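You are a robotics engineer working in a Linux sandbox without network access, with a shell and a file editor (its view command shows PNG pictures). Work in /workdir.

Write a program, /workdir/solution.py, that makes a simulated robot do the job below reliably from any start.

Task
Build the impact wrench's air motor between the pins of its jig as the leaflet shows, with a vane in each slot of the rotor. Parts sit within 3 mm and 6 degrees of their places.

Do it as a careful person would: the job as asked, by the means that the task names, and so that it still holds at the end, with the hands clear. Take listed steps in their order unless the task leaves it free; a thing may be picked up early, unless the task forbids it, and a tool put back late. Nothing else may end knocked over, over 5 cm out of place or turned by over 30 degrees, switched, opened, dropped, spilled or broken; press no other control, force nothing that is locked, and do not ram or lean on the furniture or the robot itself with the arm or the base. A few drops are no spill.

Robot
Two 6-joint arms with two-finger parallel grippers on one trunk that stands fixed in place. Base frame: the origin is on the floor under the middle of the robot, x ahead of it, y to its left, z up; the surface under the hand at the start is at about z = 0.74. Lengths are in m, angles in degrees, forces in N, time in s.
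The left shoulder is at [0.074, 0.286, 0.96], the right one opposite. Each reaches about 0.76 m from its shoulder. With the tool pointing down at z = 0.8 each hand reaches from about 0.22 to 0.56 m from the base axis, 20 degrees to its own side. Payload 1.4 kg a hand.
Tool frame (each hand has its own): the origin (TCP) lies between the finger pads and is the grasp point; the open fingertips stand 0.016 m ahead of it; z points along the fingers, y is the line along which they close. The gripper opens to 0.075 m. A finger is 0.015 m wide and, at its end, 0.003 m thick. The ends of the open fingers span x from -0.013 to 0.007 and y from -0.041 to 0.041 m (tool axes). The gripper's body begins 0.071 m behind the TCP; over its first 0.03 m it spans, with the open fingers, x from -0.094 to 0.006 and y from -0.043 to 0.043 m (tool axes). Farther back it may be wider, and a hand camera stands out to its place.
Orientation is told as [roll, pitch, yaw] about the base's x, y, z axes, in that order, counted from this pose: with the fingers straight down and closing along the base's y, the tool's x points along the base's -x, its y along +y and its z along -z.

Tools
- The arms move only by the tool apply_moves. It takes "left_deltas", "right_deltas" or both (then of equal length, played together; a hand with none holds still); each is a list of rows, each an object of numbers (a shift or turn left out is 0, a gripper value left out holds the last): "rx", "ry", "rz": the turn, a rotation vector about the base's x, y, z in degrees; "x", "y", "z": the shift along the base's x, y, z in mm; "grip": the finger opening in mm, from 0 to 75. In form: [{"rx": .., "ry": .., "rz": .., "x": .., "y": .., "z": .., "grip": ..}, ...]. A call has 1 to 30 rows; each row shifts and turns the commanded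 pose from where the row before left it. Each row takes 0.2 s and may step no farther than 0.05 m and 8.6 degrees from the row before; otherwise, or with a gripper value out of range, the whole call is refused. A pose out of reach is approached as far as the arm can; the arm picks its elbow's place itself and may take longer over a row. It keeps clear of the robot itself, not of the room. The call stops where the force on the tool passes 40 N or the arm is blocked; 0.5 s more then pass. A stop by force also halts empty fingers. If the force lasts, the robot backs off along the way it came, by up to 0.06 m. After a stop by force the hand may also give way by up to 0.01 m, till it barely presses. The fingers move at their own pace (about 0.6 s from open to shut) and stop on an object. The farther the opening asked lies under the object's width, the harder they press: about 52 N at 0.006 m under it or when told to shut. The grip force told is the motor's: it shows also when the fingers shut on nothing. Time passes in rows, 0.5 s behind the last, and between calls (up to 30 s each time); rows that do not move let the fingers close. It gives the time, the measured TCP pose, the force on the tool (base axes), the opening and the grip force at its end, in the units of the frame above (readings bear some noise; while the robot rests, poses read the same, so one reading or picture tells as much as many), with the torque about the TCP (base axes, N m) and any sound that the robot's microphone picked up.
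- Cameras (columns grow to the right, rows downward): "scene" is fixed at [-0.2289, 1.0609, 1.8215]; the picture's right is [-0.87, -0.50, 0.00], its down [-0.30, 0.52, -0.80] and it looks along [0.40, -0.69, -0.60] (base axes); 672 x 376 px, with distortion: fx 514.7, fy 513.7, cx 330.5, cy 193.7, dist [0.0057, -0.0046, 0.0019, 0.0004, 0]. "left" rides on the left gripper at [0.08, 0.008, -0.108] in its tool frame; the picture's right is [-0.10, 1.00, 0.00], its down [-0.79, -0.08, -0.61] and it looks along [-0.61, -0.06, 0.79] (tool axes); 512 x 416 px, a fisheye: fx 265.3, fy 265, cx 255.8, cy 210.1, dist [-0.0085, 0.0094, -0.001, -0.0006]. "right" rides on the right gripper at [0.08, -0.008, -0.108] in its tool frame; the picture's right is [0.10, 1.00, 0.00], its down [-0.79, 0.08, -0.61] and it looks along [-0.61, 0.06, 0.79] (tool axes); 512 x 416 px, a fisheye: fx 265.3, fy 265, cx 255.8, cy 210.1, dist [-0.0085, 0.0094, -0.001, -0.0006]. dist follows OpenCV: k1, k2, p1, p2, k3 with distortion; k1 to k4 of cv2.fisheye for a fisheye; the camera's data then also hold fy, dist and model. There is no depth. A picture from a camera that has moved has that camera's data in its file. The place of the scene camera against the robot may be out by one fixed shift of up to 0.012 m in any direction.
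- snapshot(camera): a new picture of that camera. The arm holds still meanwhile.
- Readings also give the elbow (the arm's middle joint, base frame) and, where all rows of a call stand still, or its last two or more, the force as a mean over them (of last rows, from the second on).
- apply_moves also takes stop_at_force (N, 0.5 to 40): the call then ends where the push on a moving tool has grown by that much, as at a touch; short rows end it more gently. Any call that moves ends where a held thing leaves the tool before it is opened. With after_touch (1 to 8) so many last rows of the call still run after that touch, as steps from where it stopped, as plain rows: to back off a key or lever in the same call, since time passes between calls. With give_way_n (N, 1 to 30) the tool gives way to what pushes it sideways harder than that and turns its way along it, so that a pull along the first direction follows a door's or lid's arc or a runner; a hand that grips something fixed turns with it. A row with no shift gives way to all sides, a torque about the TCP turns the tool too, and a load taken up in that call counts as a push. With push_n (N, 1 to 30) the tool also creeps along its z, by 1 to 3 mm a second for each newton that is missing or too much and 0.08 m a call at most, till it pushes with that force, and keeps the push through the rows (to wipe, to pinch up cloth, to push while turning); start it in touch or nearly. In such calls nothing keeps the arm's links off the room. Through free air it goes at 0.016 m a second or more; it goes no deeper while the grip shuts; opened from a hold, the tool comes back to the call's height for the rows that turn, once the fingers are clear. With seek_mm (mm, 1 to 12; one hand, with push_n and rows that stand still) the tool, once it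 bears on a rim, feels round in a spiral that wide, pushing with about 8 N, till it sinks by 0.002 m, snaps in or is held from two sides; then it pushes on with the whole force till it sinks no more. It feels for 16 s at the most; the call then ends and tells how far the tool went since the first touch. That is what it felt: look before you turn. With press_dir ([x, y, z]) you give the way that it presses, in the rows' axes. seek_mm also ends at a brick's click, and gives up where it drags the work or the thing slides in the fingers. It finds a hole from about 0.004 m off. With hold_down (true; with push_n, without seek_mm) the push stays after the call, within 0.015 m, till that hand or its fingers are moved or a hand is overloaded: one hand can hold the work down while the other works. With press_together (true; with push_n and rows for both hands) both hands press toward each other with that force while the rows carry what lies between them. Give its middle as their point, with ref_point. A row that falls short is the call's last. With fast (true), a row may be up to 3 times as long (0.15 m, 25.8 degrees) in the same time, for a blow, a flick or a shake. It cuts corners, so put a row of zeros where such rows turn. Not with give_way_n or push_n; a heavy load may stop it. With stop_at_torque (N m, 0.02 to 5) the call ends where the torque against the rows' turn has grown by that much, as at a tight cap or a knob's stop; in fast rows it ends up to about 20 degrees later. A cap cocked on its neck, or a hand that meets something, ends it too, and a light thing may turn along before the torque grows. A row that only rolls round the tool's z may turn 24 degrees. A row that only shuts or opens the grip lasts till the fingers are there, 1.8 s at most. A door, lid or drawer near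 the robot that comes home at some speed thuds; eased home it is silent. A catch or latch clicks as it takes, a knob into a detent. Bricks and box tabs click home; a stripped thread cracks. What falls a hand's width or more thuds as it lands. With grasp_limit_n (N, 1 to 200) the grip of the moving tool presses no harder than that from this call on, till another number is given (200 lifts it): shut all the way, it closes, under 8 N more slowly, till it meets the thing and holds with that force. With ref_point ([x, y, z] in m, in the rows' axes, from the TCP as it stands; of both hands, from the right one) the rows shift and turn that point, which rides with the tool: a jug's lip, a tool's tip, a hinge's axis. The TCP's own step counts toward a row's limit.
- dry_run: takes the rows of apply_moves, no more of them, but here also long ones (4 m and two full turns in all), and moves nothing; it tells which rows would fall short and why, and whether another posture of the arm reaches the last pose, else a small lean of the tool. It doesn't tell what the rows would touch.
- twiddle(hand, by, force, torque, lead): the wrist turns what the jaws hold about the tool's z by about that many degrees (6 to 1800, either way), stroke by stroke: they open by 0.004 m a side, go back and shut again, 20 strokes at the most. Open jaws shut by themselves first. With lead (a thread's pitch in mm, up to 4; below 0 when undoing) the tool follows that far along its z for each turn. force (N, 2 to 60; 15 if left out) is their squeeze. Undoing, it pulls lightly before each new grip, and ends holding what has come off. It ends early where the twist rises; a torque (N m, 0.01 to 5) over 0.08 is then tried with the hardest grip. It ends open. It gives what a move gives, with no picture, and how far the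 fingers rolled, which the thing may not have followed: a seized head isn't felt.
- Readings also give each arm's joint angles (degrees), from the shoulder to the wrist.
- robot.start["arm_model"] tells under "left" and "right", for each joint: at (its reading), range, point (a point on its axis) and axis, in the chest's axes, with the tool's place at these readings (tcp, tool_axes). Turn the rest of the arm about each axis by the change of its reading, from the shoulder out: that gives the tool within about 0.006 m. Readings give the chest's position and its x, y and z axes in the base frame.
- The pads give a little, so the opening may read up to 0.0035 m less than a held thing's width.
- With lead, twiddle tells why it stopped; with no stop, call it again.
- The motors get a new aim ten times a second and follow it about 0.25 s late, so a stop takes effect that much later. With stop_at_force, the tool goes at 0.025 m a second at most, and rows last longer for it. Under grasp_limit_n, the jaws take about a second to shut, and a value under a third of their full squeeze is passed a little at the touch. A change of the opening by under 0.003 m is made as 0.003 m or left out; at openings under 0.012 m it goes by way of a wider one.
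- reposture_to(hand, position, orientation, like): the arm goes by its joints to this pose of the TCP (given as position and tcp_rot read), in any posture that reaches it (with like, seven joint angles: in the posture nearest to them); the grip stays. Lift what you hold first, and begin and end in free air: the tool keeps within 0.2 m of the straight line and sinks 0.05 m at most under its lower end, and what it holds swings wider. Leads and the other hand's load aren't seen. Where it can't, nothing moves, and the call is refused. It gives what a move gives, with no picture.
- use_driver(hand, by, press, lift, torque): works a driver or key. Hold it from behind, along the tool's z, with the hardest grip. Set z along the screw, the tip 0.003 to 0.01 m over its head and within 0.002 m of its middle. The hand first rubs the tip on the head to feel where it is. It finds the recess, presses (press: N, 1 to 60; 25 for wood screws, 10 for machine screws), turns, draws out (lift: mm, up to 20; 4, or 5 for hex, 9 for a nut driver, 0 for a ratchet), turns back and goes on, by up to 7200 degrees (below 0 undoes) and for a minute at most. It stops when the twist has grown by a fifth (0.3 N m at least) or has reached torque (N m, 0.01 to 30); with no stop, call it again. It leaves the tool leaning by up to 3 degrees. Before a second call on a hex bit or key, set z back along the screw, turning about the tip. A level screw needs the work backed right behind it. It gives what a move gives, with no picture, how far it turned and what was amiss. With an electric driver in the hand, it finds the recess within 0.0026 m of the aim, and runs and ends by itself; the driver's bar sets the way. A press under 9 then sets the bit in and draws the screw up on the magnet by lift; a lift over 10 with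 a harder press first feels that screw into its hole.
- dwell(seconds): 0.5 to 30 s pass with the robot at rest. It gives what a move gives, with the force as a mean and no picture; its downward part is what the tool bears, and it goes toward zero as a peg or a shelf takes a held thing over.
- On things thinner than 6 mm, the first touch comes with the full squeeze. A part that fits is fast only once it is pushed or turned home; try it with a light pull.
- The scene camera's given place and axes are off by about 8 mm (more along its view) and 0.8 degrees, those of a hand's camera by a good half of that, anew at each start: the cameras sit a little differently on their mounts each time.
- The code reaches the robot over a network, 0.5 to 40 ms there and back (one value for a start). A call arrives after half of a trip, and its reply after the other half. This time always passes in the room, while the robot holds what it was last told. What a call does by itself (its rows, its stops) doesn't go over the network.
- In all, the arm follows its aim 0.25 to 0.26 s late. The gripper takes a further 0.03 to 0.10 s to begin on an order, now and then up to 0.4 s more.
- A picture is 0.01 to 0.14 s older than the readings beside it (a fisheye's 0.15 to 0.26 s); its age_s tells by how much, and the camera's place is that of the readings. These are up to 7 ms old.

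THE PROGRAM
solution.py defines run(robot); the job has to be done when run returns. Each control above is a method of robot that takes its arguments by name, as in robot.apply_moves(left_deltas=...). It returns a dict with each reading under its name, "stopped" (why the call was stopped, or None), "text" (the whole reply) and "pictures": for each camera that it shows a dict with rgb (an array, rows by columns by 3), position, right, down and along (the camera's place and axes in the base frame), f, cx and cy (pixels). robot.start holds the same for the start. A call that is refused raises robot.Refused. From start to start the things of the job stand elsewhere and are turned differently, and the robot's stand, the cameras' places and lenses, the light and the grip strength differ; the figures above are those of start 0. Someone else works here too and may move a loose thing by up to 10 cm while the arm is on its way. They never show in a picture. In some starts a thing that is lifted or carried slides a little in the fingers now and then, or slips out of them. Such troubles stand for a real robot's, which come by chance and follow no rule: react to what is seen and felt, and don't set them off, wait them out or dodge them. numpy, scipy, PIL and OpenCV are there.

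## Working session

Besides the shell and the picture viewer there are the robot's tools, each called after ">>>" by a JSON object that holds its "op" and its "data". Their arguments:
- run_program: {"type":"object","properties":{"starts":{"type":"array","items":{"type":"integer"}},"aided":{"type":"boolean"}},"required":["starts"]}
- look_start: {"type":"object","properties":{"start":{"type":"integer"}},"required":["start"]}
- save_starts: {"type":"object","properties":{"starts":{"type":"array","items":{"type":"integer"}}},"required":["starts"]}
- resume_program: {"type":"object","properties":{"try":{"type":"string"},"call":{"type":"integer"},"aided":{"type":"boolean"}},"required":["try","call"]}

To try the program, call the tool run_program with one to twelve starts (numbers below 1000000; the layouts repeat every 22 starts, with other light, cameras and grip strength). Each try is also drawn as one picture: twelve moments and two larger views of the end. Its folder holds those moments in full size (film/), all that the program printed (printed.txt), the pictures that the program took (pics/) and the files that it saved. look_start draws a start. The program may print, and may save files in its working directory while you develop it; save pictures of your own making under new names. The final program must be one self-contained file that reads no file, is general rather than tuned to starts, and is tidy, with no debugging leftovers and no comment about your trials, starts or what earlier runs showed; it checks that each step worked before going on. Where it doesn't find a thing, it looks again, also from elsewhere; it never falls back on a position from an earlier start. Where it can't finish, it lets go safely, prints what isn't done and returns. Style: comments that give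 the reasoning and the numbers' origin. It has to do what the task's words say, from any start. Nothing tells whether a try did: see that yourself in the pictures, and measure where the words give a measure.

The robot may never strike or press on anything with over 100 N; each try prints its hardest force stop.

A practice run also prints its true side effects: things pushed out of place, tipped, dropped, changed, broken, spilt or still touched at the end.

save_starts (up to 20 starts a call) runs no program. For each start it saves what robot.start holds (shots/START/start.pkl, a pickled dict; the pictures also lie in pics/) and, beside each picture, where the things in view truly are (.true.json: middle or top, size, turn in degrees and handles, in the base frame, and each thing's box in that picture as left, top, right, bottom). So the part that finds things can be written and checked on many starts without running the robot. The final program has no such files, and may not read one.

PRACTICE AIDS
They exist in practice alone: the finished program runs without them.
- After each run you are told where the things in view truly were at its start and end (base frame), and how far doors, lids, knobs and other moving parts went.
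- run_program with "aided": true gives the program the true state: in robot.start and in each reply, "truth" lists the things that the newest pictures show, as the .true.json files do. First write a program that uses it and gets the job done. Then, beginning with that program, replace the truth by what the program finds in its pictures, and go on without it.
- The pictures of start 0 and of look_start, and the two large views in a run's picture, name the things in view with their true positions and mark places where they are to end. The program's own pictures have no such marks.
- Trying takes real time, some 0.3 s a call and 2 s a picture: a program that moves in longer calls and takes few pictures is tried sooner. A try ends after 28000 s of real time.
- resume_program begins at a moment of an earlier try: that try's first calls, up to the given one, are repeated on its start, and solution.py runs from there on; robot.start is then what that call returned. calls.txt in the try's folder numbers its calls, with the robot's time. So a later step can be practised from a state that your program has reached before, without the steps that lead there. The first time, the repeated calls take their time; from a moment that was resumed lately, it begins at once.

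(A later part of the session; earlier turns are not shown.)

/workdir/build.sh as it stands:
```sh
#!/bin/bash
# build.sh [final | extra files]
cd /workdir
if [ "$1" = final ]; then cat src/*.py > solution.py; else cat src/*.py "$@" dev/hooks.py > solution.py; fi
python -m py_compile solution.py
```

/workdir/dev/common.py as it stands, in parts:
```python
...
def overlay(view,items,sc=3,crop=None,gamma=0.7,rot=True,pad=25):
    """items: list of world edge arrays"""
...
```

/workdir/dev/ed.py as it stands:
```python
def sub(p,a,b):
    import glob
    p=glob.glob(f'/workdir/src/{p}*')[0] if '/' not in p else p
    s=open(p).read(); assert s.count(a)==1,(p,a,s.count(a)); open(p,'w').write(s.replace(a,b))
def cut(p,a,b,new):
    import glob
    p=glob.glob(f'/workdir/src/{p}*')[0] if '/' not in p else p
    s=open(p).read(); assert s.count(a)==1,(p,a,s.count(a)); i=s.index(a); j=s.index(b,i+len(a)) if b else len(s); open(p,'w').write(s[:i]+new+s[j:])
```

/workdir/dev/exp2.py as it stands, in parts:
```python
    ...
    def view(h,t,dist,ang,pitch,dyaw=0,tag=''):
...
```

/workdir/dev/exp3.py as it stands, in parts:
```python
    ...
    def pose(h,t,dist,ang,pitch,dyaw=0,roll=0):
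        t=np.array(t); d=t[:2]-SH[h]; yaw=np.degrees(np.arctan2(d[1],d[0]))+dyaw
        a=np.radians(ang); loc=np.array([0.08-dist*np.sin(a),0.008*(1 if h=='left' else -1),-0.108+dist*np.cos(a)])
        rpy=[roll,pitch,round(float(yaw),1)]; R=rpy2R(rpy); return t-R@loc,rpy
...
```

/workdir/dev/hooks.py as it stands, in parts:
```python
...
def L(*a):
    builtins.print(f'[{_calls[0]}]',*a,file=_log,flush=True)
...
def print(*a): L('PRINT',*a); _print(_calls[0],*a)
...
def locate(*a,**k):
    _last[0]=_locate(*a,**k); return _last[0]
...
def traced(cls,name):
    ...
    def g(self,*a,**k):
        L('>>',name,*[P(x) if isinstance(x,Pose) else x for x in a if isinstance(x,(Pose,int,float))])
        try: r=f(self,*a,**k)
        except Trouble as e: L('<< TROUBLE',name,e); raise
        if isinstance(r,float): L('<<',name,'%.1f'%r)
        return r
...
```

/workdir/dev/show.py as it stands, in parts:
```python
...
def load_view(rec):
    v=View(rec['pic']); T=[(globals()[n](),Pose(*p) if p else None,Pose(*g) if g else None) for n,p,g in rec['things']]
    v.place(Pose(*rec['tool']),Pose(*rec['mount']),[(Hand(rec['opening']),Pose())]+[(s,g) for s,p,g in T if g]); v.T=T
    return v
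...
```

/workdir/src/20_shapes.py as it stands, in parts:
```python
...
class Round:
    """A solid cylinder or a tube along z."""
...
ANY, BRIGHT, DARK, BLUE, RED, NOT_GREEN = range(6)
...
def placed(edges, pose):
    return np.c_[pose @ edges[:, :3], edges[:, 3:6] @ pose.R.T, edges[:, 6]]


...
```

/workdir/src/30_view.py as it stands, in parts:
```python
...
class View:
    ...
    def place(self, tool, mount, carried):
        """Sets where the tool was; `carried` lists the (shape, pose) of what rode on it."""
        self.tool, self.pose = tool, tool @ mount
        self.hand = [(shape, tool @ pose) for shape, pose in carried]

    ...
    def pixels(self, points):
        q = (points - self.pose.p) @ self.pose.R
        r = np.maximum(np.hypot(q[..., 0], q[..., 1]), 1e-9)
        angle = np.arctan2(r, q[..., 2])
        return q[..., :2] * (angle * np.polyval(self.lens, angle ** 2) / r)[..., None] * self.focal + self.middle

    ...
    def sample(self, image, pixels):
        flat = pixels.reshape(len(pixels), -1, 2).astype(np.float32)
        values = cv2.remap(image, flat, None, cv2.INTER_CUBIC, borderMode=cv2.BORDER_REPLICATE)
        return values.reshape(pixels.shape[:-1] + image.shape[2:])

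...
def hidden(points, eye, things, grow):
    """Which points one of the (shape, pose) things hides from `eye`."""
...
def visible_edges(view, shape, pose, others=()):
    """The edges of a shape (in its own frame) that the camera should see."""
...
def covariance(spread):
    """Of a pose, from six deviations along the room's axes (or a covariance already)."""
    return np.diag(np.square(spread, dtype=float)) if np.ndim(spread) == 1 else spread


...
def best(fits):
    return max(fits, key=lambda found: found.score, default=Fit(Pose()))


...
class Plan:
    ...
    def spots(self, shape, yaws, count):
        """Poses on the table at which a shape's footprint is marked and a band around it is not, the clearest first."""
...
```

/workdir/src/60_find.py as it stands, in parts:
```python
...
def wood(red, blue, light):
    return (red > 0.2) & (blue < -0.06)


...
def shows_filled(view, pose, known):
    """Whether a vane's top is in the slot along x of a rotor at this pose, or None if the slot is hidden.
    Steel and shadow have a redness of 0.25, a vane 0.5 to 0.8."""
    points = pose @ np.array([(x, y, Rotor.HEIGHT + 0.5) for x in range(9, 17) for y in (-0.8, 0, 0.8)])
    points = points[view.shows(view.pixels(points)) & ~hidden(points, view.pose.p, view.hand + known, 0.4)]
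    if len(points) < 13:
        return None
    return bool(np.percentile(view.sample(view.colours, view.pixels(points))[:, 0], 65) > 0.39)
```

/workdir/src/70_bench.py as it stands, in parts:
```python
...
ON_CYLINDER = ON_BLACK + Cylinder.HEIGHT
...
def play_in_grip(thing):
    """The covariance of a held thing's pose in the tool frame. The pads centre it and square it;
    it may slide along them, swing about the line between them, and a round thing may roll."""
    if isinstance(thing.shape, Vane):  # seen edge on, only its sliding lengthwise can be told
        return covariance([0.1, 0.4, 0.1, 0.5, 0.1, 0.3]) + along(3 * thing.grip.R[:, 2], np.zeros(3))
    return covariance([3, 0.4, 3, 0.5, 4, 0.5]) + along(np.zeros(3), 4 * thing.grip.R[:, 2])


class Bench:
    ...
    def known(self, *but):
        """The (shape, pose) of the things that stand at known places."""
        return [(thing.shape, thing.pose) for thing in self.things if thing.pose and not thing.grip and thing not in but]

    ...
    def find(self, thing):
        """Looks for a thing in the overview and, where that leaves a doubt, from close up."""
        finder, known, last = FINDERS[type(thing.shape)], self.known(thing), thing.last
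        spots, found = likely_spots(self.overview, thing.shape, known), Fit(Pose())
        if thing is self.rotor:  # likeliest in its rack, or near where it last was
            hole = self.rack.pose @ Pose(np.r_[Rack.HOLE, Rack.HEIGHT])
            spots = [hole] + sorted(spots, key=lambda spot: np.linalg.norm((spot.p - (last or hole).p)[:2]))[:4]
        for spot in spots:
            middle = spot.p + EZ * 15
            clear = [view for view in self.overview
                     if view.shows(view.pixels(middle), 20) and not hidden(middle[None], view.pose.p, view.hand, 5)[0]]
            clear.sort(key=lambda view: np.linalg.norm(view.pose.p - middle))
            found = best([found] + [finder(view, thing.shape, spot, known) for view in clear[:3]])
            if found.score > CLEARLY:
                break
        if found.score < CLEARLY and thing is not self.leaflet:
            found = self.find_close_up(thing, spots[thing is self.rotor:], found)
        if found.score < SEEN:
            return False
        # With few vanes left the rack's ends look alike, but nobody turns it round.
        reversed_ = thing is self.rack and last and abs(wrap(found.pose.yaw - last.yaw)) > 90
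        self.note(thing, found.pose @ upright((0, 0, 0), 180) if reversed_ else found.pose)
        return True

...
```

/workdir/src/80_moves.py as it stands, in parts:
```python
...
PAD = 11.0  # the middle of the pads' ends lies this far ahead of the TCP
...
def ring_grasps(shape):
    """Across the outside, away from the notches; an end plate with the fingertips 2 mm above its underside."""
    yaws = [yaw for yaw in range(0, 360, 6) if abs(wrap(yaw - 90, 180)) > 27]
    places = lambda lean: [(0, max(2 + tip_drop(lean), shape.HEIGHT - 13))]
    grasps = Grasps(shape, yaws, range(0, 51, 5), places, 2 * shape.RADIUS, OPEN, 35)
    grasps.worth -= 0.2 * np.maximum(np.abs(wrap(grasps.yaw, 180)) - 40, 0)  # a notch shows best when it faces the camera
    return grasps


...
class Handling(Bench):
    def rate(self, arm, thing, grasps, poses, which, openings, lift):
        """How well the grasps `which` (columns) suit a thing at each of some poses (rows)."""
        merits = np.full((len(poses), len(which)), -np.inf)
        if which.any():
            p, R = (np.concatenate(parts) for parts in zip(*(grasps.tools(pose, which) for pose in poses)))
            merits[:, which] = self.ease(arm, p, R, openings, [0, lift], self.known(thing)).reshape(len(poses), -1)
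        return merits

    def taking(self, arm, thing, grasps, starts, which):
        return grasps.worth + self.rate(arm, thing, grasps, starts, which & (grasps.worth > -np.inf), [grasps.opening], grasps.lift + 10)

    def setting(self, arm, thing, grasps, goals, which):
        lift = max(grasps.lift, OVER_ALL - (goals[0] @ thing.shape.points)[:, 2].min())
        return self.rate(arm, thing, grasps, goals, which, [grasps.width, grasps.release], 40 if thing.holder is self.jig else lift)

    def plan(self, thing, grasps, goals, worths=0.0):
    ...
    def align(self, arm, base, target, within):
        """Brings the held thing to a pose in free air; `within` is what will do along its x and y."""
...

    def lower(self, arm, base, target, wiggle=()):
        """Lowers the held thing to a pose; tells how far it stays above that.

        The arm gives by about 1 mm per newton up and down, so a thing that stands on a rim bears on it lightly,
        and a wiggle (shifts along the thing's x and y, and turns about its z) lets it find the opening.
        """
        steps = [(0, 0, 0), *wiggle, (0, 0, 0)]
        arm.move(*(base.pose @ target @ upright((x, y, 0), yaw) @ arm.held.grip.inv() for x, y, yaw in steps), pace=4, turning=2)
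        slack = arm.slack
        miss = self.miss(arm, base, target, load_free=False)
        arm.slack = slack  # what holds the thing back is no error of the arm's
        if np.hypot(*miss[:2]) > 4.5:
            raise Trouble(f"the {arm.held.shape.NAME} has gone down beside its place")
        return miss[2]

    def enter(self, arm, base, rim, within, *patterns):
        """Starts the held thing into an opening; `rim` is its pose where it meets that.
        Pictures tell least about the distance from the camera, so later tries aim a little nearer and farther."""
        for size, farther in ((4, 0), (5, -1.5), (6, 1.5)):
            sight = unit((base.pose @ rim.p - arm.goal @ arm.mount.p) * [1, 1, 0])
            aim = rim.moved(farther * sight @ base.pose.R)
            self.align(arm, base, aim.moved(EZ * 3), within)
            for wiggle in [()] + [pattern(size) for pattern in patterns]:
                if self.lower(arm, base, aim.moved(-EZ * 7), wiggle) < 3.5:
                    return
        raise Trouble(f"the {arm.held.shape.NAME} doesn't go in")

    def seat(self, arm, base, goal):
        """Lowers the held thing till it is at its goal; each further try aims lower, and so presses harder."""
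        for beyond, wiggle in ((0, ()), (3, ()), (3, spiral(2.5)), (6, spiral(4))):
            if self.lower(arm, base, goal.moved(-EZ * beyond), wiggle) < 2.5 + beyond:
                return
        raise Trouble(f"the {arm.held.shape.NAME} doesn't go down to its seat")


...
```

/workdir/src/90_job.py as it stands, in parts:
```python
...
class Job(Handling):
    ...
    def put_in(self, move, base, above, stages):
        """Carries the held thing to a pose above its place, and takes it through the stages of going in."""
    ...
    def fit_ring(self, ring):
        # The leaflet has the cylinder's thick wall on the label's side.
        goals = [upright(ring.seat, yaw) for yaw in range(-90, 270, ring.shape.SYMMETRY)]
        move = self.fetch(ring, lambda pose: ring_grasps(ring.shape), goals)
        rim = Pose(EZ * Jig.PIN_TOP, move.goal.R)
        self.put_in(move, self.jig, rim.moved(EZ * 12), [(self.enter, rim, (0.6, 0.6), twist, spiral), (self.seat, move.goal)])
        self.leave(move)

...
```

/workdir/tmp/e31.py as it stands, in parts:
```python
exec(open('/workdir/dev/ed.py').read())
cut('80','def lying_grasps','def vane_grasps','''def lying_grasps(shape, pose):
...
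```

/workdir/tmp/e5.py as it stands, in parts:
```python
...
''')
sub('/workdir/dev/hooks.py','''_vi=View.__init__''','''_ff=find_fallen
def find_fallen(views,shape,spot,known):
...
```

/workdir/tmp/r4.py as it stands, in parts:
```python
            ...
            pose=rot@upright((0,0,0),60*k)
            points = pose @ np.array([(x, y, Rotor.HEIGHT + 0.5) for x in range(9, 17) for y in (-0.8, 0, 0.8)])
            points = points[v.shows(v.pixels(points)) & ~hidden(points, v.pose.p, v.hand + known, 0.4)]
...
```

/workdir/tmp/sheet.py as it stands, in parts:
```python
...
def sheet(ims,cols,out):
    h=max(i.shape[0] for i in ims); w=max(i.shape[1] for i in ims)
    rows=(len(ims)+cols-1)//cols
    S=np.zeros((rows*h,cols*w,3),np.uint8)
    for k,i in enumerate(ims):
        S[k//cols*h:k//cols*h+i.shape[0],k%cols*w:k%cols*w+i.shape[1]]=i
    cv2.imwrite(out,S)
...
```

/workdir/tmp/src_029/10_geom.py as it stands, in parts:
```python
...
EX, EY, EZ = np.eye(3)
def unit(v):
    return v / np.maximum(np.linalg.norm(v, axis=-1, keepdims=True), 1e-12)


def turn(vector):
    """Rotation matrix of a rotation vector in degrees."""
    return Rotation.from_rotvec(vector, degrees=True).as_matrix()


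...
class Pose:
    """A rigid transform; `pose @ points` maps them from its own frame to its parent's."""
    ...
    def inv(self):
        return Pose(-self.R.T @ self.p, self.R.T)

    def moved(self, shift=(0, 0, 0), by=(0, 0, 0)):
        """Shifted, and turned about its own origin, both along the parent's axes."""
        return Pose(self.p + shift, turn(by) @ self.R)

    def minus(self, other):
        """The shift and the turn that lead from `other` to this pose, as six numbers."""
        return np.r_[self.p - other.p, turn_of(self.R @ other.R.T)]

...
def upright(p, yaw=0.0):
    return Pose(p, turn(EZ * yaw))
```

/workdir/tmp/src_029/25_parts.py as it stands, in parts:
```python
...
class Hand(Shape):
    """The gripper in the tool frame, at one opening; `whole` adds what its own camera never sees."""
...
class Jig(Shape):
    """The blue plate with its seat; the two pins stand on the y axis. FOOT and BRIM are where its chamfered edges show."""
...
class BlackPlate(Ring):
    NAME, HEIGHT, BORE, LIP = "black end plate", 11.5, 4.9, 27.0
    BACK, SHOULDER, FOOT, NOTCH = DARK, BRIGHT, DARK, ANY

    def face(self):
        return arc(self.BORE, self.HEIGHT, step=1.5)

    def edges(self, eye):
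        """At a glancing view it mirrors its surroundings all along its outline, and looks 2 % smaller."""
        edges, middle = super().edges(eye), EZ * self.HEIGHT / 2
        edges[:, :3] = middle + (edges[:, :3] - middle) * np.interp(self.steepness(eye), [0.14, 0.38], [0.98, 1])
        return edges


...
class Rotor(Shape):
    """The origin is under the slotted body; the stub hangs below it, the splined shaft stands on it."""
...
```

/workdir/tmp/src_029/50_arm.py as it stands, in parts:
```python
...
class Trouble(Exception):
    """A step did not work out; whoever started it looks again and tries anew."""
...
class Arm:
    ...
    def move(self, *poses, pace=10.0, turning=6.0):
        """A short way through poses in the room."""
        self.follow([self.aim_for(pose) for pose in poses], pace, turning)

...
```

```bash
cd /workdir && cat > tmp/e32.py <<'EOF'
exec(open('/workdir/dev/ed.py').read())
sub('25','''    BACK, SHOULDER, FOOT, NOTCH = DARK, BRIGHT, DARK, ANY

    def face(self):
''','''    BACK, SHOULDER, FOOT, NOTCH = DARK, BRIGHT, DARK, ANY
    SHRUNK = 0.98  # at a glancing view it mirrors its surroundings all along its outline, and looks this much smaller

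    def __init__(self):
        self.solids = [Round(self.SHRUNK * self.RADIUS, 0, self.HEIGHT, bore=self.BORE)]

    def face(self):
''')
sub('25','''        """At a glancing view it mirrors its surroundings all along its outline, and looks 2 % smaller."""
''','')
sub('25','[0.14, 0.38], [0.98, 1])','[0.14, 0.38], [self.SHRUNK, 1])')
sub('60','''    return (red > 0.2) & (blue < -0.06)
''','''    return (red > 0.06) & (red - blue > 0.15)  # wide, since a bright picture clips its red
''')
cut('60','    """Whether a vane\'s top is in the slot','    points = pose @ np.array','''    """Whether a vane's top is in the slot along x of a rotor at this pose, or None if the slot is hidden.
    Deep shadow may be as red as a vane, so a fifth of the lightness is added: that gives under 0.12, or over 0.33."""
''')
sub('60','''    return bool(np.percentile(view.sample(view.colours, view.pixels(points))[:, 0], 65) > 0.39)''','''    red, _, light = view.sample(view.colours, view.pixels(points)).T
    return bool(np.percentile(red, 65) + 0.2 * np.median(light) > 0.22)''')
sub('70','''        if thing is self.rotor:  # likeliest''','''        if thing is self.rack and last:
            spots.insert(0, last)
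        if thing is self.rotor:  # likeliest''')
sub('80','''  # a notch shows best when it faces the camera
''','''  # a notch shows best when it faces the camera
    grasps.worth -= np.maximum(grasps.lean - 40, 0)  # leaning farther, the camera gets too low to see the top
''')
cut('80','    def taking(','    def setting','''    def taking(self, arm, thing, grasps, starts, which):
        """The camera, too, should have a free view of the thing."""
        merits = grasps.worth + self.rate(arm, thing, grasps, starts, which & (grasps.worth > -np.inf), [grasps.opening], grasps.lift + 10)
        eyes = grasps.p + grasps.R @ arm.mount.p
        return merits - [40 * hidden(start @ eyes, start @ (EZ * thing.shape.HEIGHT), self.known(thing), 0) for start in starts]

''')
cut('80','    def lower(','    def seat','''    def lower(self, arm, base, target, wiggle=()):
        """Lowers the held thing to a pose; tells how far from that it stays, along the pose's axes.

        The arm gives by about 1 mm per newton up and down, so a thing that stands on a rim bears on it lightly,
        and a wiggle (shifts along the thing's x and y, and turns about its z) lets it find the opening.
        An outstretched arm that gives also slides outward, by up to 0.8 mm for each mm.
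        """
        steps = [(0, 0, 0), *wiggle, (0, 0, 0)]
        arm.move(*(base.pose @ target @ upright((x, y, 0), yaw) @ arm.held.grip.inv() for x, y, yaw in steps), pace=4, turning=2)
        slack = arm.slack
        miss = self.miss(arm, base, target, load_free=False)[:3]
        arm.slack = slack  # what holds the thing back is no error of the arm's
        if np.hypot(*miss[:2]) > 4.5 + 0.6 * max(miss[2], 0):
            raise Trouble(f"the {arm.held.shape.NAME} has gone down beside its place")
        return miss

    def enter(self, arm, base, rim, within, *patterns):
        """Starts the held thing into an opening; `rim` is its pose where it meets that.
        Pictures tell least about the distance from the camera, so later tries aim a little nearer and farther."""
        for size, farther in ((4, 0), (5, -1.5), (6, 1.5)):
            sight = unit((base.pose @ rim.p - arm.goal @ arm.mount.p) * [1, 1, 0])
            aim = rim.moved(farther * sight @ base.pose.R)
            self.align(arm, base, aim.moved(EZ * 3), within)
            slid = np.zeros(3)
            for wiggle in [np.zeros((0, 3))] + [pattern(size) for pattern in patterns]:
                miss = self.lower(arm, base, aim.moved(-EZ * 7), wiggle - slid)
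                if miss[2] < 3.5:
                    return
                slid = miss * [1, 1, 0]
        raise Trouble(f"the {arm.held.shape.NAME} doesn't go in")

''')
sub('80','wiggle) < 2.5 + beyond','wiggle)[2] < 2.5 + beyond')
sub('90','''        self.put_in(move, self.jig, rim.moved(EZ * 12),
''','''        self.put_in(move, self.jig, rim.moved(EZ * (Jig.PIN_TOP + 10 - ON_CYLINDER)),
''')
sub('/workdir/dev/hooks.py',"if isinstance(r,float): L('<<',name,'%.1f'%r)","if name=='lower': L('<<',name,'%.1f'%r[2])")
EOF
python tmp/e32.py && ./build.sh && cat > tmp/g1.py <<'EOF'
__name__='x'
exec(open('/workdir/dev/show.py').read())
V=pickle.load(open('/workdir/runs/033_start258/views.pkl','rb'))
class T: pass
ims=[]
for n in (158,161,170,179,200,209,223):
    rec=V[n]; v=load_view(rec); tool=v.tool; t=T(); t.shape=Rotor(); t.grip=g0=[g for s,p,g in v.T if g][0]
    others=[(s,tool.inv()@p) for s,p,g in v.T if p and not g]; v.place(Pose(),Pose(*rec['mount']),[(Hand(rec['opening']),Pose())])
    out=[]
    for a in range(-30,31,10):
        f=locate(v,t.shape,[Pose(EZ*PAD)@Pose(R=turn(EY*a))@Pose(-EZ*PAD)@g0],play_in_grip(t),others,24,15); f2=locate(v,t.shape,[Pose(EZ*PAD)@Pose(R=turn(EY*a))@Pose(-EZ*PAD)@g0],play_in_grip(t)+covariance([0,1,0,4,0,4]),others,24,15)
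        out.append((f,f2))
    for k in (0,1):
        f=best(o[k] for o in out); print(n,k,' '.join('%.2f'%o[k].score for o in out),f.count,f.pose.minus(g0))
    e=placed(visible_edges(v,t.shape,f.pose,others),f.pose); a=v.pixels(e[:,:3]); c=(a.min(0)+a.max(0))/2; r=np.ptp(a,axis=0).max()/2+15
    ims.append(overlay(v,[e],400,[*np.maximum(c-r,0).astype(int),*np.minimum(c+r,[512,416]).astype(int)]))
sheet(ims,4,'/workdir/tmp/a.png')
EOF
python tmp/g1.py
```

```text
158 0 0.29 0.39 0.35 0.62 0.45 0.51 0.43 211 [ 2.9  -0.13 -3.81  0.59  2.68  0.33]
158 1 0.32 0.39 0.36 0.64 0.54 0.53 0.45 210 [ 2.93  0.04 -3.74  0.2   2.81  0.08]
161 0 0.25 0.25 0.26 0.26 0.42 0.65 0.66 152 [ 11.24  -0.1  -13.1   -0.29  23.31  -1.05]
161 1 0.28 0.28 0.28 0.24 0.47 0.66 0.66 152 [ 11.18  -0.21 -12.9   -0.01  23.35  -0.9 ]
170 0 0.22 0.21 0.21 0.26 0.33 0.42 0.63 149 [ 14.2   -0.91 -22.25   1.94  35.1   -0.37]
170 1 0.22 0.27 0.26 0.29 0.30 0.51 0.65 148 [ 14.1   -0.96 -22.06   2.06  35.13  -0.42]
179 0 0.24 0.23 0.25 0.29 0.37 0.52 0.64 148 [ 14.37   0.04 -21.8    2.98  33.95   1.58]
179 1 0.27 0.19 0.28 0.31 0.44 0.42 0.63 148 [ 14.31   0.02 -21.67   3.02  33.84   1.64]
200 0 0.24 0.28 0.33 0.30 0.32 0.32 0.49 143 [ 13.73  -0.09 -23.41   5.01  28.59   4.64]
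200 1 0.28 0.29 0.28 0.35 0.42 0.30 0.49 143 [ 13.98  -0.17 -24.59   5.44  28.51   5.48]
209 0 0.22 0.30 0.33 0.34 0.47 0.44 0.45 132 [ 4.21  1.39 -2.26  0.38 14.09 -0.34]
209 1 0.19 0.27 0.30 0.33 0.35 0.30 0.38 129 [  6.32   7.68 -23.59  -7.08  30.71  -3.95]
223 0 0.21 0.28 0.31 0.25 0.28 0.26 0.47 144 [ 14.62  -0.6  -26.23   6.84  27.49   4.06]
223 1 0.26 0.28 0.34 0.32 0.42 0.43 0.45 145 [ 14.58  -0.57 -26.36   5.52  27.57   2.27]
```

View /workdir/tmp/a.png

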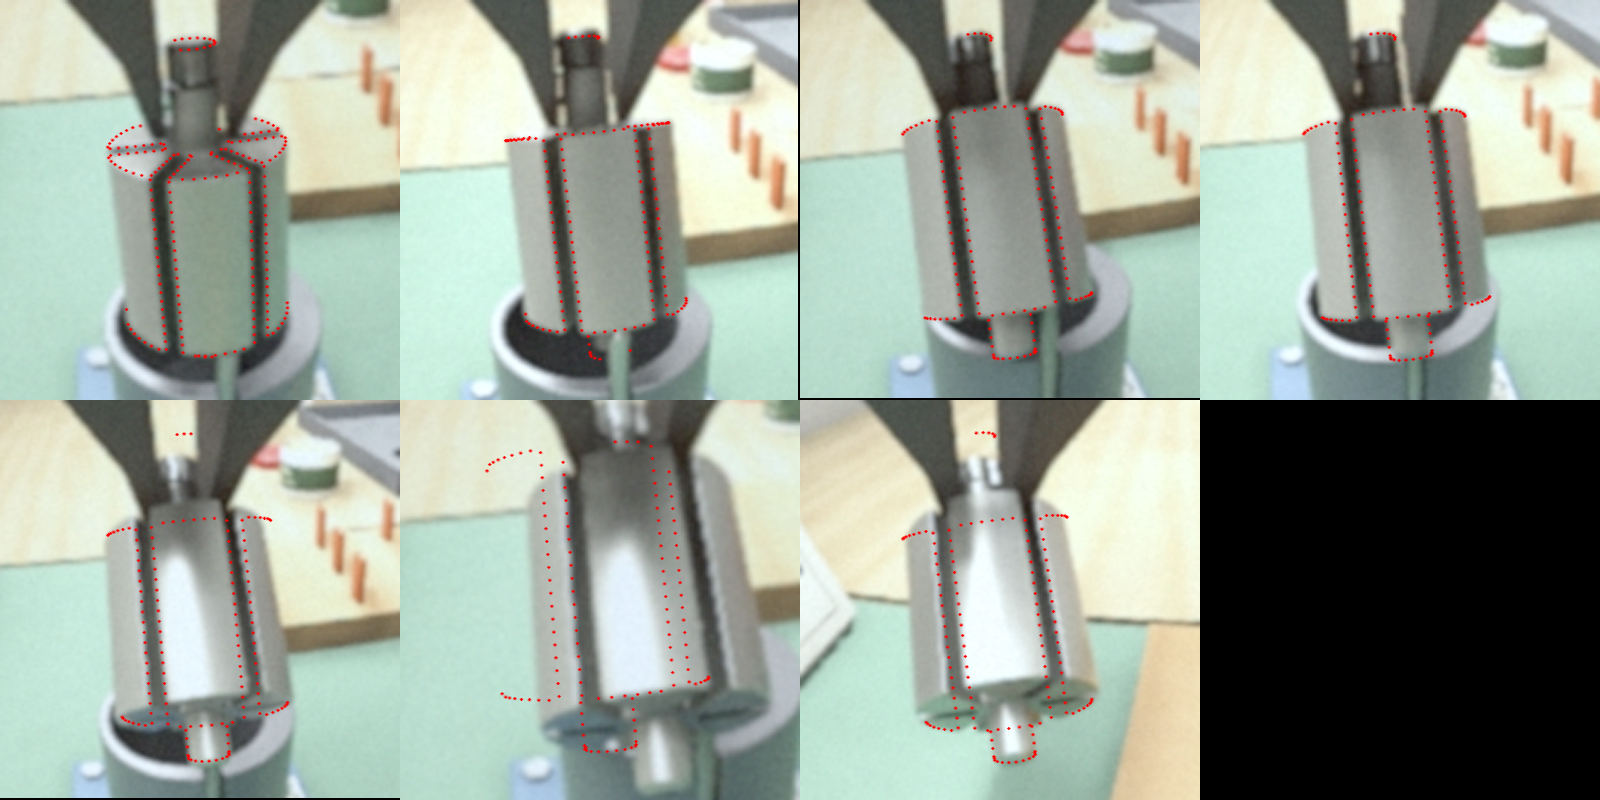

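```bash
cd /workdir && ls && wc -l src/* && cat build.sh
```

```text
__pycache__
build.sh
dev
pics
runs
shots
solution.py
src
start0
tmp
    78 src/10_geom.py
   125 src/20_shapes.py
   251 src/25_parts.py
   314 src/30_view.py
    63 src/40_chain.py
   193 src/50_arm.py
   173 src/60_find.py
   290 src/70_bench.py
   239 src/80_moves.py
   233 src/90_job.py
  1959 total
#!/bin/bash
# build.sh [final | extra files]
cd /workdir
if [ "$1" = final ]; then cat src/*.py > solution.py; else cat src/*.py "$@" dev/hooks.py > solution.py; fi
python -m py_compile solution.py
```

```bash
cd /workdir && cat src/70_bench*
```

```text
# ---------------------------------------------------------------- what the robot knows of the bench

ON_BLACK = Jig.SEAT + 12
ON_CYLINDER = ON_BLACK + Cylinder.HEIGHT


class Thing:
    """`pose` is where it was last seen, in the room. While a hand holds it, `grip` is its pose in the tool frame.
    `seat` is a part's place in the jig or a vane's in the rack; while it sits there, that is its `holder`."""

    def __init__(self, shape, seat=None, holder=None):
        self.shape, self.seat, self.holder = shape, seat, holder
        self.pose = self.grip = self.last = None

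    def lose(self, where=None):
        """Its place is no longer known; the last one tells where to look first."""
        self.last, self.pose, self.grip = where or self.pose or self.last, None, None


def play_in_grip(thing):
    """The covariance of a held thing's pose in the tool frame. The pads centre it and square it;
    it may slide along them, swing about the line between them, and a round thing may roll."""
    if isinstance(thing.shape, Vane):  # seen edge on, only its sliding lengthwise can be told
        return covariance([0.1, 0.4, 0.1, 0.5, 0.1, 0.3]) + along(3 * thing.grip.R[:, 2], np.zeros(3))
    return covariance([3, 0.4, 3, 0.5, 4, 0.5]) + along(np.zeros(3), 4 * thing.grip.R[:, 2])


class Bench:
    # Where each arm looks over the table from: the distance from its waist, the heading toward
    # the robot's middle, the height and the lean. The leaflet stays clear of the hand at that height.
    LOOKOUTS = [(320, 10, 240, 0), (440, 8, 230, 10), (450, 33, 220, 10), (370, 38, 230, 3)]
    OTHERWISE = [(0, 0), (25, 6), (15, -7)]  # each new survey looks from a little elsewhere: nearer, and aside

    def __init__(self, robot):
        self.robot, self.calibration = robot, Calibration()
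        self.arms = [Arm(robot, side, self.calibration) for side in ("left", "right")]
        self.jig, self.leaflet, self.rack = Thing(Jig()), Thing(Leaflet()), Thing(Rack())
        self.black, self.cylinder = Thing(BlackPlate(), EZ * Jig.SEAT), Thing(Cylinder(), EZ * ON_BLACK)
        self.rotor, self.bronze = Thing(Rotor(), EZ * ON_BLACK), Thing(BronzePlate(), EZ * ON_CYLINDER)
        self.vanes = [Thing(Vane(), slot, self.rack) for slot in Rack.SLOTS]  # those not yet in the rotor
        self.overview, self.table, self.surveys = [], None, 0

    @property
    def things(self):
        return [self.jig, self.leaflet, self.rack, self.bronze, self.black, self.cylinder, self.rotor] + self.vanes

    def known(self, *but):
        """The (shape, pose) of the things that stand at known places."""
        return [(thing.shape, thing.pose) for thing in self.things if thing.pose and not thing.grip and thing not in but]

    def travel(self, arm, pose):
        for other in self.arms:
            if other is not arm:
                other.park()
        arm.travel(pose)

    def picture(self, arm):
        arm.take_readings(self.robot.dwell(seconds=0.5))  # a picture is up to 0.26 s old
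        return self.robot.snapshot(camera=arm.side)["pictures"][arm.side]

    def look(self, arm, load_free=True):
        """Takes a picture. That shows where the tool truly is, if the jig is in it, and how a held thing
        sits in the hand, if that hangs free of other things' edges."""
        view = View(self.picture(arm))
        expected = self.calibration.true(arm, arm.reading)
        tool, carried = arm.correction @ expected, [(Hand(arm.opening), Pose())]
        if arm.held and load_free:
            view.place(Pose(), arm.mount, carried)
            self.measure_grip(view, arm.held, [(shape, tool.inv() @ pose) for shape, pose in self.known()])
        if arm.held:
            carried.append((arm.held.shape, arm.held.grip))
        view.place(tool, arm.mount, carried)
        self.sight_jig(view, arm, arm.reading, carried, 8 if arm.travelled else 4)
        arm.correction = view.tool @ expected.inv()
        arm.slack = view.tool.minus(self.calibration.true(arm, arm.aim))
        arm.travelled = False
        return view

    def sight_jig(self, view, arm, reading, carried, error):
        """Corrects a view's pose, which may be off by `error` mm, by the jig in it, or else by the cylinder that sits in that."""
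        spread = [error, error, error, error / 5, error / 5, error / 5]
        for anchor in [self.jig] + [self.cylinder] * (self.cylinder.holder is self.jig):
            pose = anchor.pose
            found = search(view, anchor.shape, [pose], spread, self.known(anchor), pixels_for(view, pose.p, 1.5 * error))
            view.anchored = found.score > SEEN and found.count > 100
            if view.anchored:
                if arm.travelled and anchor is self.jig:
                    self.calibration.learn(arm, reading, found)
                view.place(pose @ found.pose.inv() @ view.tool, arm.mount, carried)
                return

    def measure_grip(self, view, thing, others):
        spread = play_in_grip(thing)
        found = fit(view, thing.shape, thing.grip, spread, others)
        if found.score < CLEARLY and thing.shape.SYMMETRY:
            swung = [Pose(R=turn(EY * angle)) @ thing.grip for angle in range(-30, 31, 10)]
            anew = locate(view, thing.shape, swung, spread, others, 24, within=15)
            found = anew if anew.score > found.score + 0.08 and anew.count > 0.9 * found.count else found
        if found.score > SEEN:
            thing.grip = found.pose

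    def see(self, view, thing, error=5.0, within=15.0):
        """Finds a thing anew within about `error` mm and `within` degrees of its last place; tells whether it was there."""
        if thing is self.jig:
            return view.anchored
        if thing.holder is self.jig:
            return self.see_seated(view, thing, within)
        if thing.holder is self.rack:  # a vane alone is too small and too like its neighbours
            return self.see(view, self.rack, error) and self.shows_vane(view, thing) is not False
        racked = [vane for vane in self.vanes if vane.holder is thing]
        shape, pose = Rack([vane.seat for vane in racked]) if racked else thing.shape, thing.pose
        spread = [error, error, error / 2, 1, 1, 4]
        if pose.tilt > 10:  # one picture doesn't tell how far off a fallen thing is, nor how it slopes along the line of sight
            sight, shape = unit(pose @ (EZ * shape.HEIGHT / 2) - view.pose.p), fallen(shape)
            spread = covariance([error] * 3 + [0.1] * 3) - along(0.9999 * error * sight, np.zeros(3))
            spread += along(np.zeros(3), 5 * sight) + along(np.zeros(3), 5 * pose.R[:, 2])
        found = locate(view, shape, [pose], spread, self.known(thing, *racked), pixels_for(view, pose.p, 1.5 * error), within)
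        if found.score < STILL_THERE or found.count < 30:
            return False
        self.note(thing, found.pose)
        return True

    def note(self, thing, pose):
        thing.pose = pose
        for vane in self.vanes:
            if vane.holder is thing:
                vane.pose = pose @ Pose(vane.seat)

    def see_seated(self, view, thing, within=180):
        """Tells whether a part is at its place in the jig."""
        pose, spread, others = upright(thing.seat, thing.pose.yaw if thing.pose else 0), [1, 1, 0.4, 0.2, 0.2, 4], self.known(thing)
        # In the stack, rims lie close to each other, and a search by the outline may slip to a neighbour's.
        found = best([fit(view, thing.shape, pose, spread, others),
                      locate(view, thing.shape, [pose], spread, others, pixels_for(view, pose.p, 4.5), within)])
        if found.score < SEEN or found.count < 30 or np.linalg.norm(found.pose.p - thing.seat) > 2.5:
            return False
        thing.pose, thing.holder = found.pose, self.jig
        return True

    def shows_vane(self, view, vane):
        """Whether a vane stands in its slot of the rack (a score of 0.3 or more; an empty slot has under 0.1), or None if hidden."""
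        found = fit(view, vane.shape, self.rack.pose @ Pose(vane.seat), [0.7, 0.7, 0.7, 0.5, 0.5, 1], self.known(vane), (2, 1.5, 1.2))
        return bool(found.score > 0.15) if found.count > 30 else None

    def survey(self):
        """Looks over the table with both hands, and learns the arms' errors from the jig in these pictures."""
        shots, (back, aside) = [], self.OTHERWISE[self.surveys % len(self.OTHERWISE)]
        self.surveys += 1
        for arm in self.arms:
            for distance, inward, height, lean in self.LOOKOUTS:
                yaw = -(inward + aside) * arm.outward
                place = arm.chain.points[0] * [1, 1, 0] + (distance - back) * level(yaw) + EZ * (TABLE + height)
                self.travel(arm, self.calibration.true(arm, arm.within_reach(Pose(place, attitude(yaw, lean)))))
                if arm.opening < OPEN - 2:
                    arm.fingers(OPEN)
                shots.append((arm, self.picture(arm), arm.reading))
            if arm.mount is arm.told_mount:
                found = best(measure_mount(picture, arm.told_mount) for _, picture, _ in shots[-2:])
                if found.score < CLEARLY:
                    raise Trouble(f"the {arm.side} camera doesn't show its fingers")
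                arm.mount = found.pose
        carried = [(Hand(OPEN), Pose())]
        views = [(View(picture), arm, reading) for arm, picture, reading in shots]
        place = lambda view, arm, reading: view.place(self.calibration.true(arm, reading), arm.mount, carried)
        if not self.jig.pose:
            for shot in views:
                place(*shot)
            found = best(find_jig(view) for view, _, _ in views[1:3] + views[5:7])
            if found.score < SEEN:
                raise Trouble("the jig is not to be found")
            self.calibration.base = upright(found.pose.p * [1, 1, 0], found.pose.yaw).inv() @ self.calibration.base
            self.jig.pose = Pose()
        for shot in sorted(views, key=lambda shot: np.linalg.norm(self.calibration.true(*shot[1:]).p)):
            place(*shot)
            self.sight_jig(*shot, carried, 25)
        for shot in views:
            place(*shot)
        self.overview = [view for view, _, _ in views]
        self.table = Plan(self.overview, *WORK_AREA, 10, [], not_table)
        loose = [thing for thing in self.things[2:] if thing.holder is not self.jig]
        for thing in loose:
            thing.lose()
        for thing in [self.leaflet] * (not self.leaflet.pose) + loose:
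            if thing not in self.vanes and not self.find(thing):
                raise Trouble(f"the {thing.shape.NAME} is not to be found")

    def find(self, thing):
        """Looks for a thing in the overview and, where that leaves a doubt, from close up."""
        finder, known, last = FINDERS[type(thing.shape)], self.known(thing), thing.last
        spots, found = likely_spots(self.overview, thing.shape, known), Fit(Pose())
        if thing is self.rack and last:
            spots.insert(0, last)
        if thing is self.rotor:  # likeliest in its rack, or near where it last was
            hole = self.rack.pose @ Pose(np.r_[Rack.HOLE, Rack.HEIGHT])
            spots = [hole] + sorted(spots, key=lambda spot: np.linalg.norm((spot.p - (last or hole).p)[:2]))[:4]
        for spot in spots:
            middle = spot.p + EZ * 15
            clear = [view for view in self.overview
                     if view.shows(view.pixels(middle), 20) and not hidden(middle[None], view.pose.p, view.hand, 5)[0]]
            clear.sort(key=lambda view: np.linalg.norm(view.pose.p - middle))
            found = best([found] + [finder(view, thing.shape, spot, known) for view in clear[:3]])
            if found.score > CLEARLY:
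                break
        if found.score < CLEARLY and thing is not self.leaflet:
            found = self.find_close_up(thing, spots[thing is self.rotor:], found)
        if found.score < SEEN:
            return False
        # With few vanes left the rack's ends look alike, but nobody turns it round.
        reversed_ = thing is self.rack and last and abs(wrap(found.pose.yaw - last.yaw)) > 90
        self.note(thing, found.pose @ upright((0, 0, 0), 180) if reversed_ else found.pose)
        return True

    def find_close_up(self, thing, spots, guess):
        """Goes from place to place. A part that has fallen on the jig or the rack leaves no blob, so these are searched too."""
        finder, known = FINDERS[type(thing.shape)], self.known(thing)
        places = [[guess.pose]] * bool(guess.score > SEEN) + [[spot] for spot in spots]
        if thing is not self.rack:
            on_rack = [self.rack.pose @ Pose((x, y, 0)) for y in (55, 5, -45) for x in (-23, 23)]
            places += [[Pose()], on_rack] if thing is self.rotor else [[Pose()]]
        if thing.last:
            places.sort(key=lambda place: np.linalg.norm((place[0].p - thing.last.p)[:2]) + 60 * all(place[0] is not spot for spot in spots))
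        for place in places:
            middle = np.mean([spot.p for spot in place], axis=0)
            views = [self.inspect(middle)]
            found = finder(views[0], thing.shape, place[0], known)
            found.score *= rests(thing.shape, found.pose, known)
            if found.score < CLEARLY and thing is not self.rack:
                for _ in range(2):
                    views.append(self.inspect(middle, views))
                found = best(find_fallen(views, thing.shape, spot, known) for spot in place)
            if found.score > SEEN:
                return found
        return Fit(Pose())

    def free_spots(self, radius, near, count):
        """Places on the table with nothing within `radius`, well apart, the nearest to a point first."""
        steps = np.arange(-radius, radius + 1, Plan.CELL)
        points = self.table.points * [1, 1, 0]
        taken = ~self.table.seen | (self.table.marked > 0.5)
        free = cv2.filter2D(taken.astype(np.float32), -1, (np.hypot(*np.meshgrid(steps, steps)) <= radius).astype(np.float32)) < 8
        for shape, pose in self.known():
            free &= shape.gap(pose.inv() @ (points + EZ * 3)) > radius
        points, spots = points[free], []
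        while len(points) and len(spots) < count:
            spots.append(points[np.linalg.norm(points - near, axis=1).argmin()])
            points = points[np.linalg.norm(points - spots[-1], axis=1) > 45]
        return spots

    def inspect(self, point, before=()):
        """A view of a place on the table from as near as is safe, and from another side than those before."""
        yaws, leans, back, aside = (grid.ravel() for grid in np.meshgrid(range(-100, 101, 10), range(0, 51, 10), (0, 40, 110), (-40, 0, 40)))
        R = attitude(yaws, leans)
        p = point * [1, 1, 0] + EZ * (OVER_ALL + 18) + back[:, None] * (attitude(yaws, 0) @ EX) + aside[:, None] * R[..., 1]
        sights = heading((point - p - R @ self.arms[0].mount.p).T)
        apart = np.min([np.abs(wrap(sights - heading(point - view.pose.p))) for view in before] + [60 + 0 * yaws], axis=0)
        merits = np.array([self.ease(arm, p, R, [OPEN], [0], self.known()) for arm in self.arms])
        merits += 0.7 * apart - 0.2 * leans - 0.1 * np.abs(yaws) - 0.15 * back - 0.2 * np.abs(aside)
        if merits.max() == -np.inf:
            raise Trouble("a place on the table is out of reach")
        side, choice = np.unravel_index(merits.argmax(), merits.shape)
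        self.travel(self.arms[side], Pose(p[choice], R[choice]))
        return self.look(self.arms[side])

    def ease(self, arm, p, R, openings, lifts, obstacles):
        """How well each of many tool poses suits: -inf if a joint or something around forbids it.
        The joints must also allow the poses that lie higher by `lifts`."""
        room = np.min([arm.chain.room(self.calibration.joints(arm, p + EZ * lift, R)) for lift in lifts], axis=0)
        ease, usable = np.full(len(p), -np.inf), np.flatnonzero(room > 3)
        hands = [Hand(opening, whole=True) for opening in openings]
        for first in range(0, len(usable), 200):  # a few at a time, to spare memory
            some = usable[first:first + 200]
            ease[some] = np.minimum(room[some], 15) + np.min([self.leeway(hand, p[some], R[some], obstacles) for hand in hands], axis=0)
        for pose in arm.failed_at:
            ease -= 25 * (np.linalg.norm(p - pose.p, axis=1) < 50) * (np.linalg.norm(turn_of(R @ pose.R.T), axis=1) < 8)
        return ease

    def leeway(self, hand, p, R, obstacles):
        """Rates how clear of everything a hand is at each of these poses."""
        points = hand.points @ R.transpose(0, 2, 1) + p[:, None]
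        gap = (points[..., 2] * np.where(hand.points[:, 2] > 0, 3, 1)).min(1)  # the tips may come close to the table
        around = np.vstack([pose @ shape.points for shape, pose in obstacles])
        around = around[np.linalg.norm(around[:, None] - p[None, ::7], axis=2).min(1) < 200]
        gap = np.minimum(gap, hand.gap((around - p[:, None]) @ R).min(1, initial=np.inf))
        for shape, pose in obstacles:
            gap = np.minimum(gap, shape.gap(pose.inv() @ points).min(1) - (3 if isinstance(shape, Leaflet) else 0))
        # Other things on the bench are not modelled: the hand's bulk should keep above them.
        bulk = points[:, hand.points[:, 2] < -30]
        risk = (self.table.at(self.table.marked, bulk) * np.clip(55 - bulk[..., 2], 0, 20)).max(1)
        return np.where(gap > 1, 3 * np.minimum(gap, 5) - 0.5 * risk, -np.inf)
```

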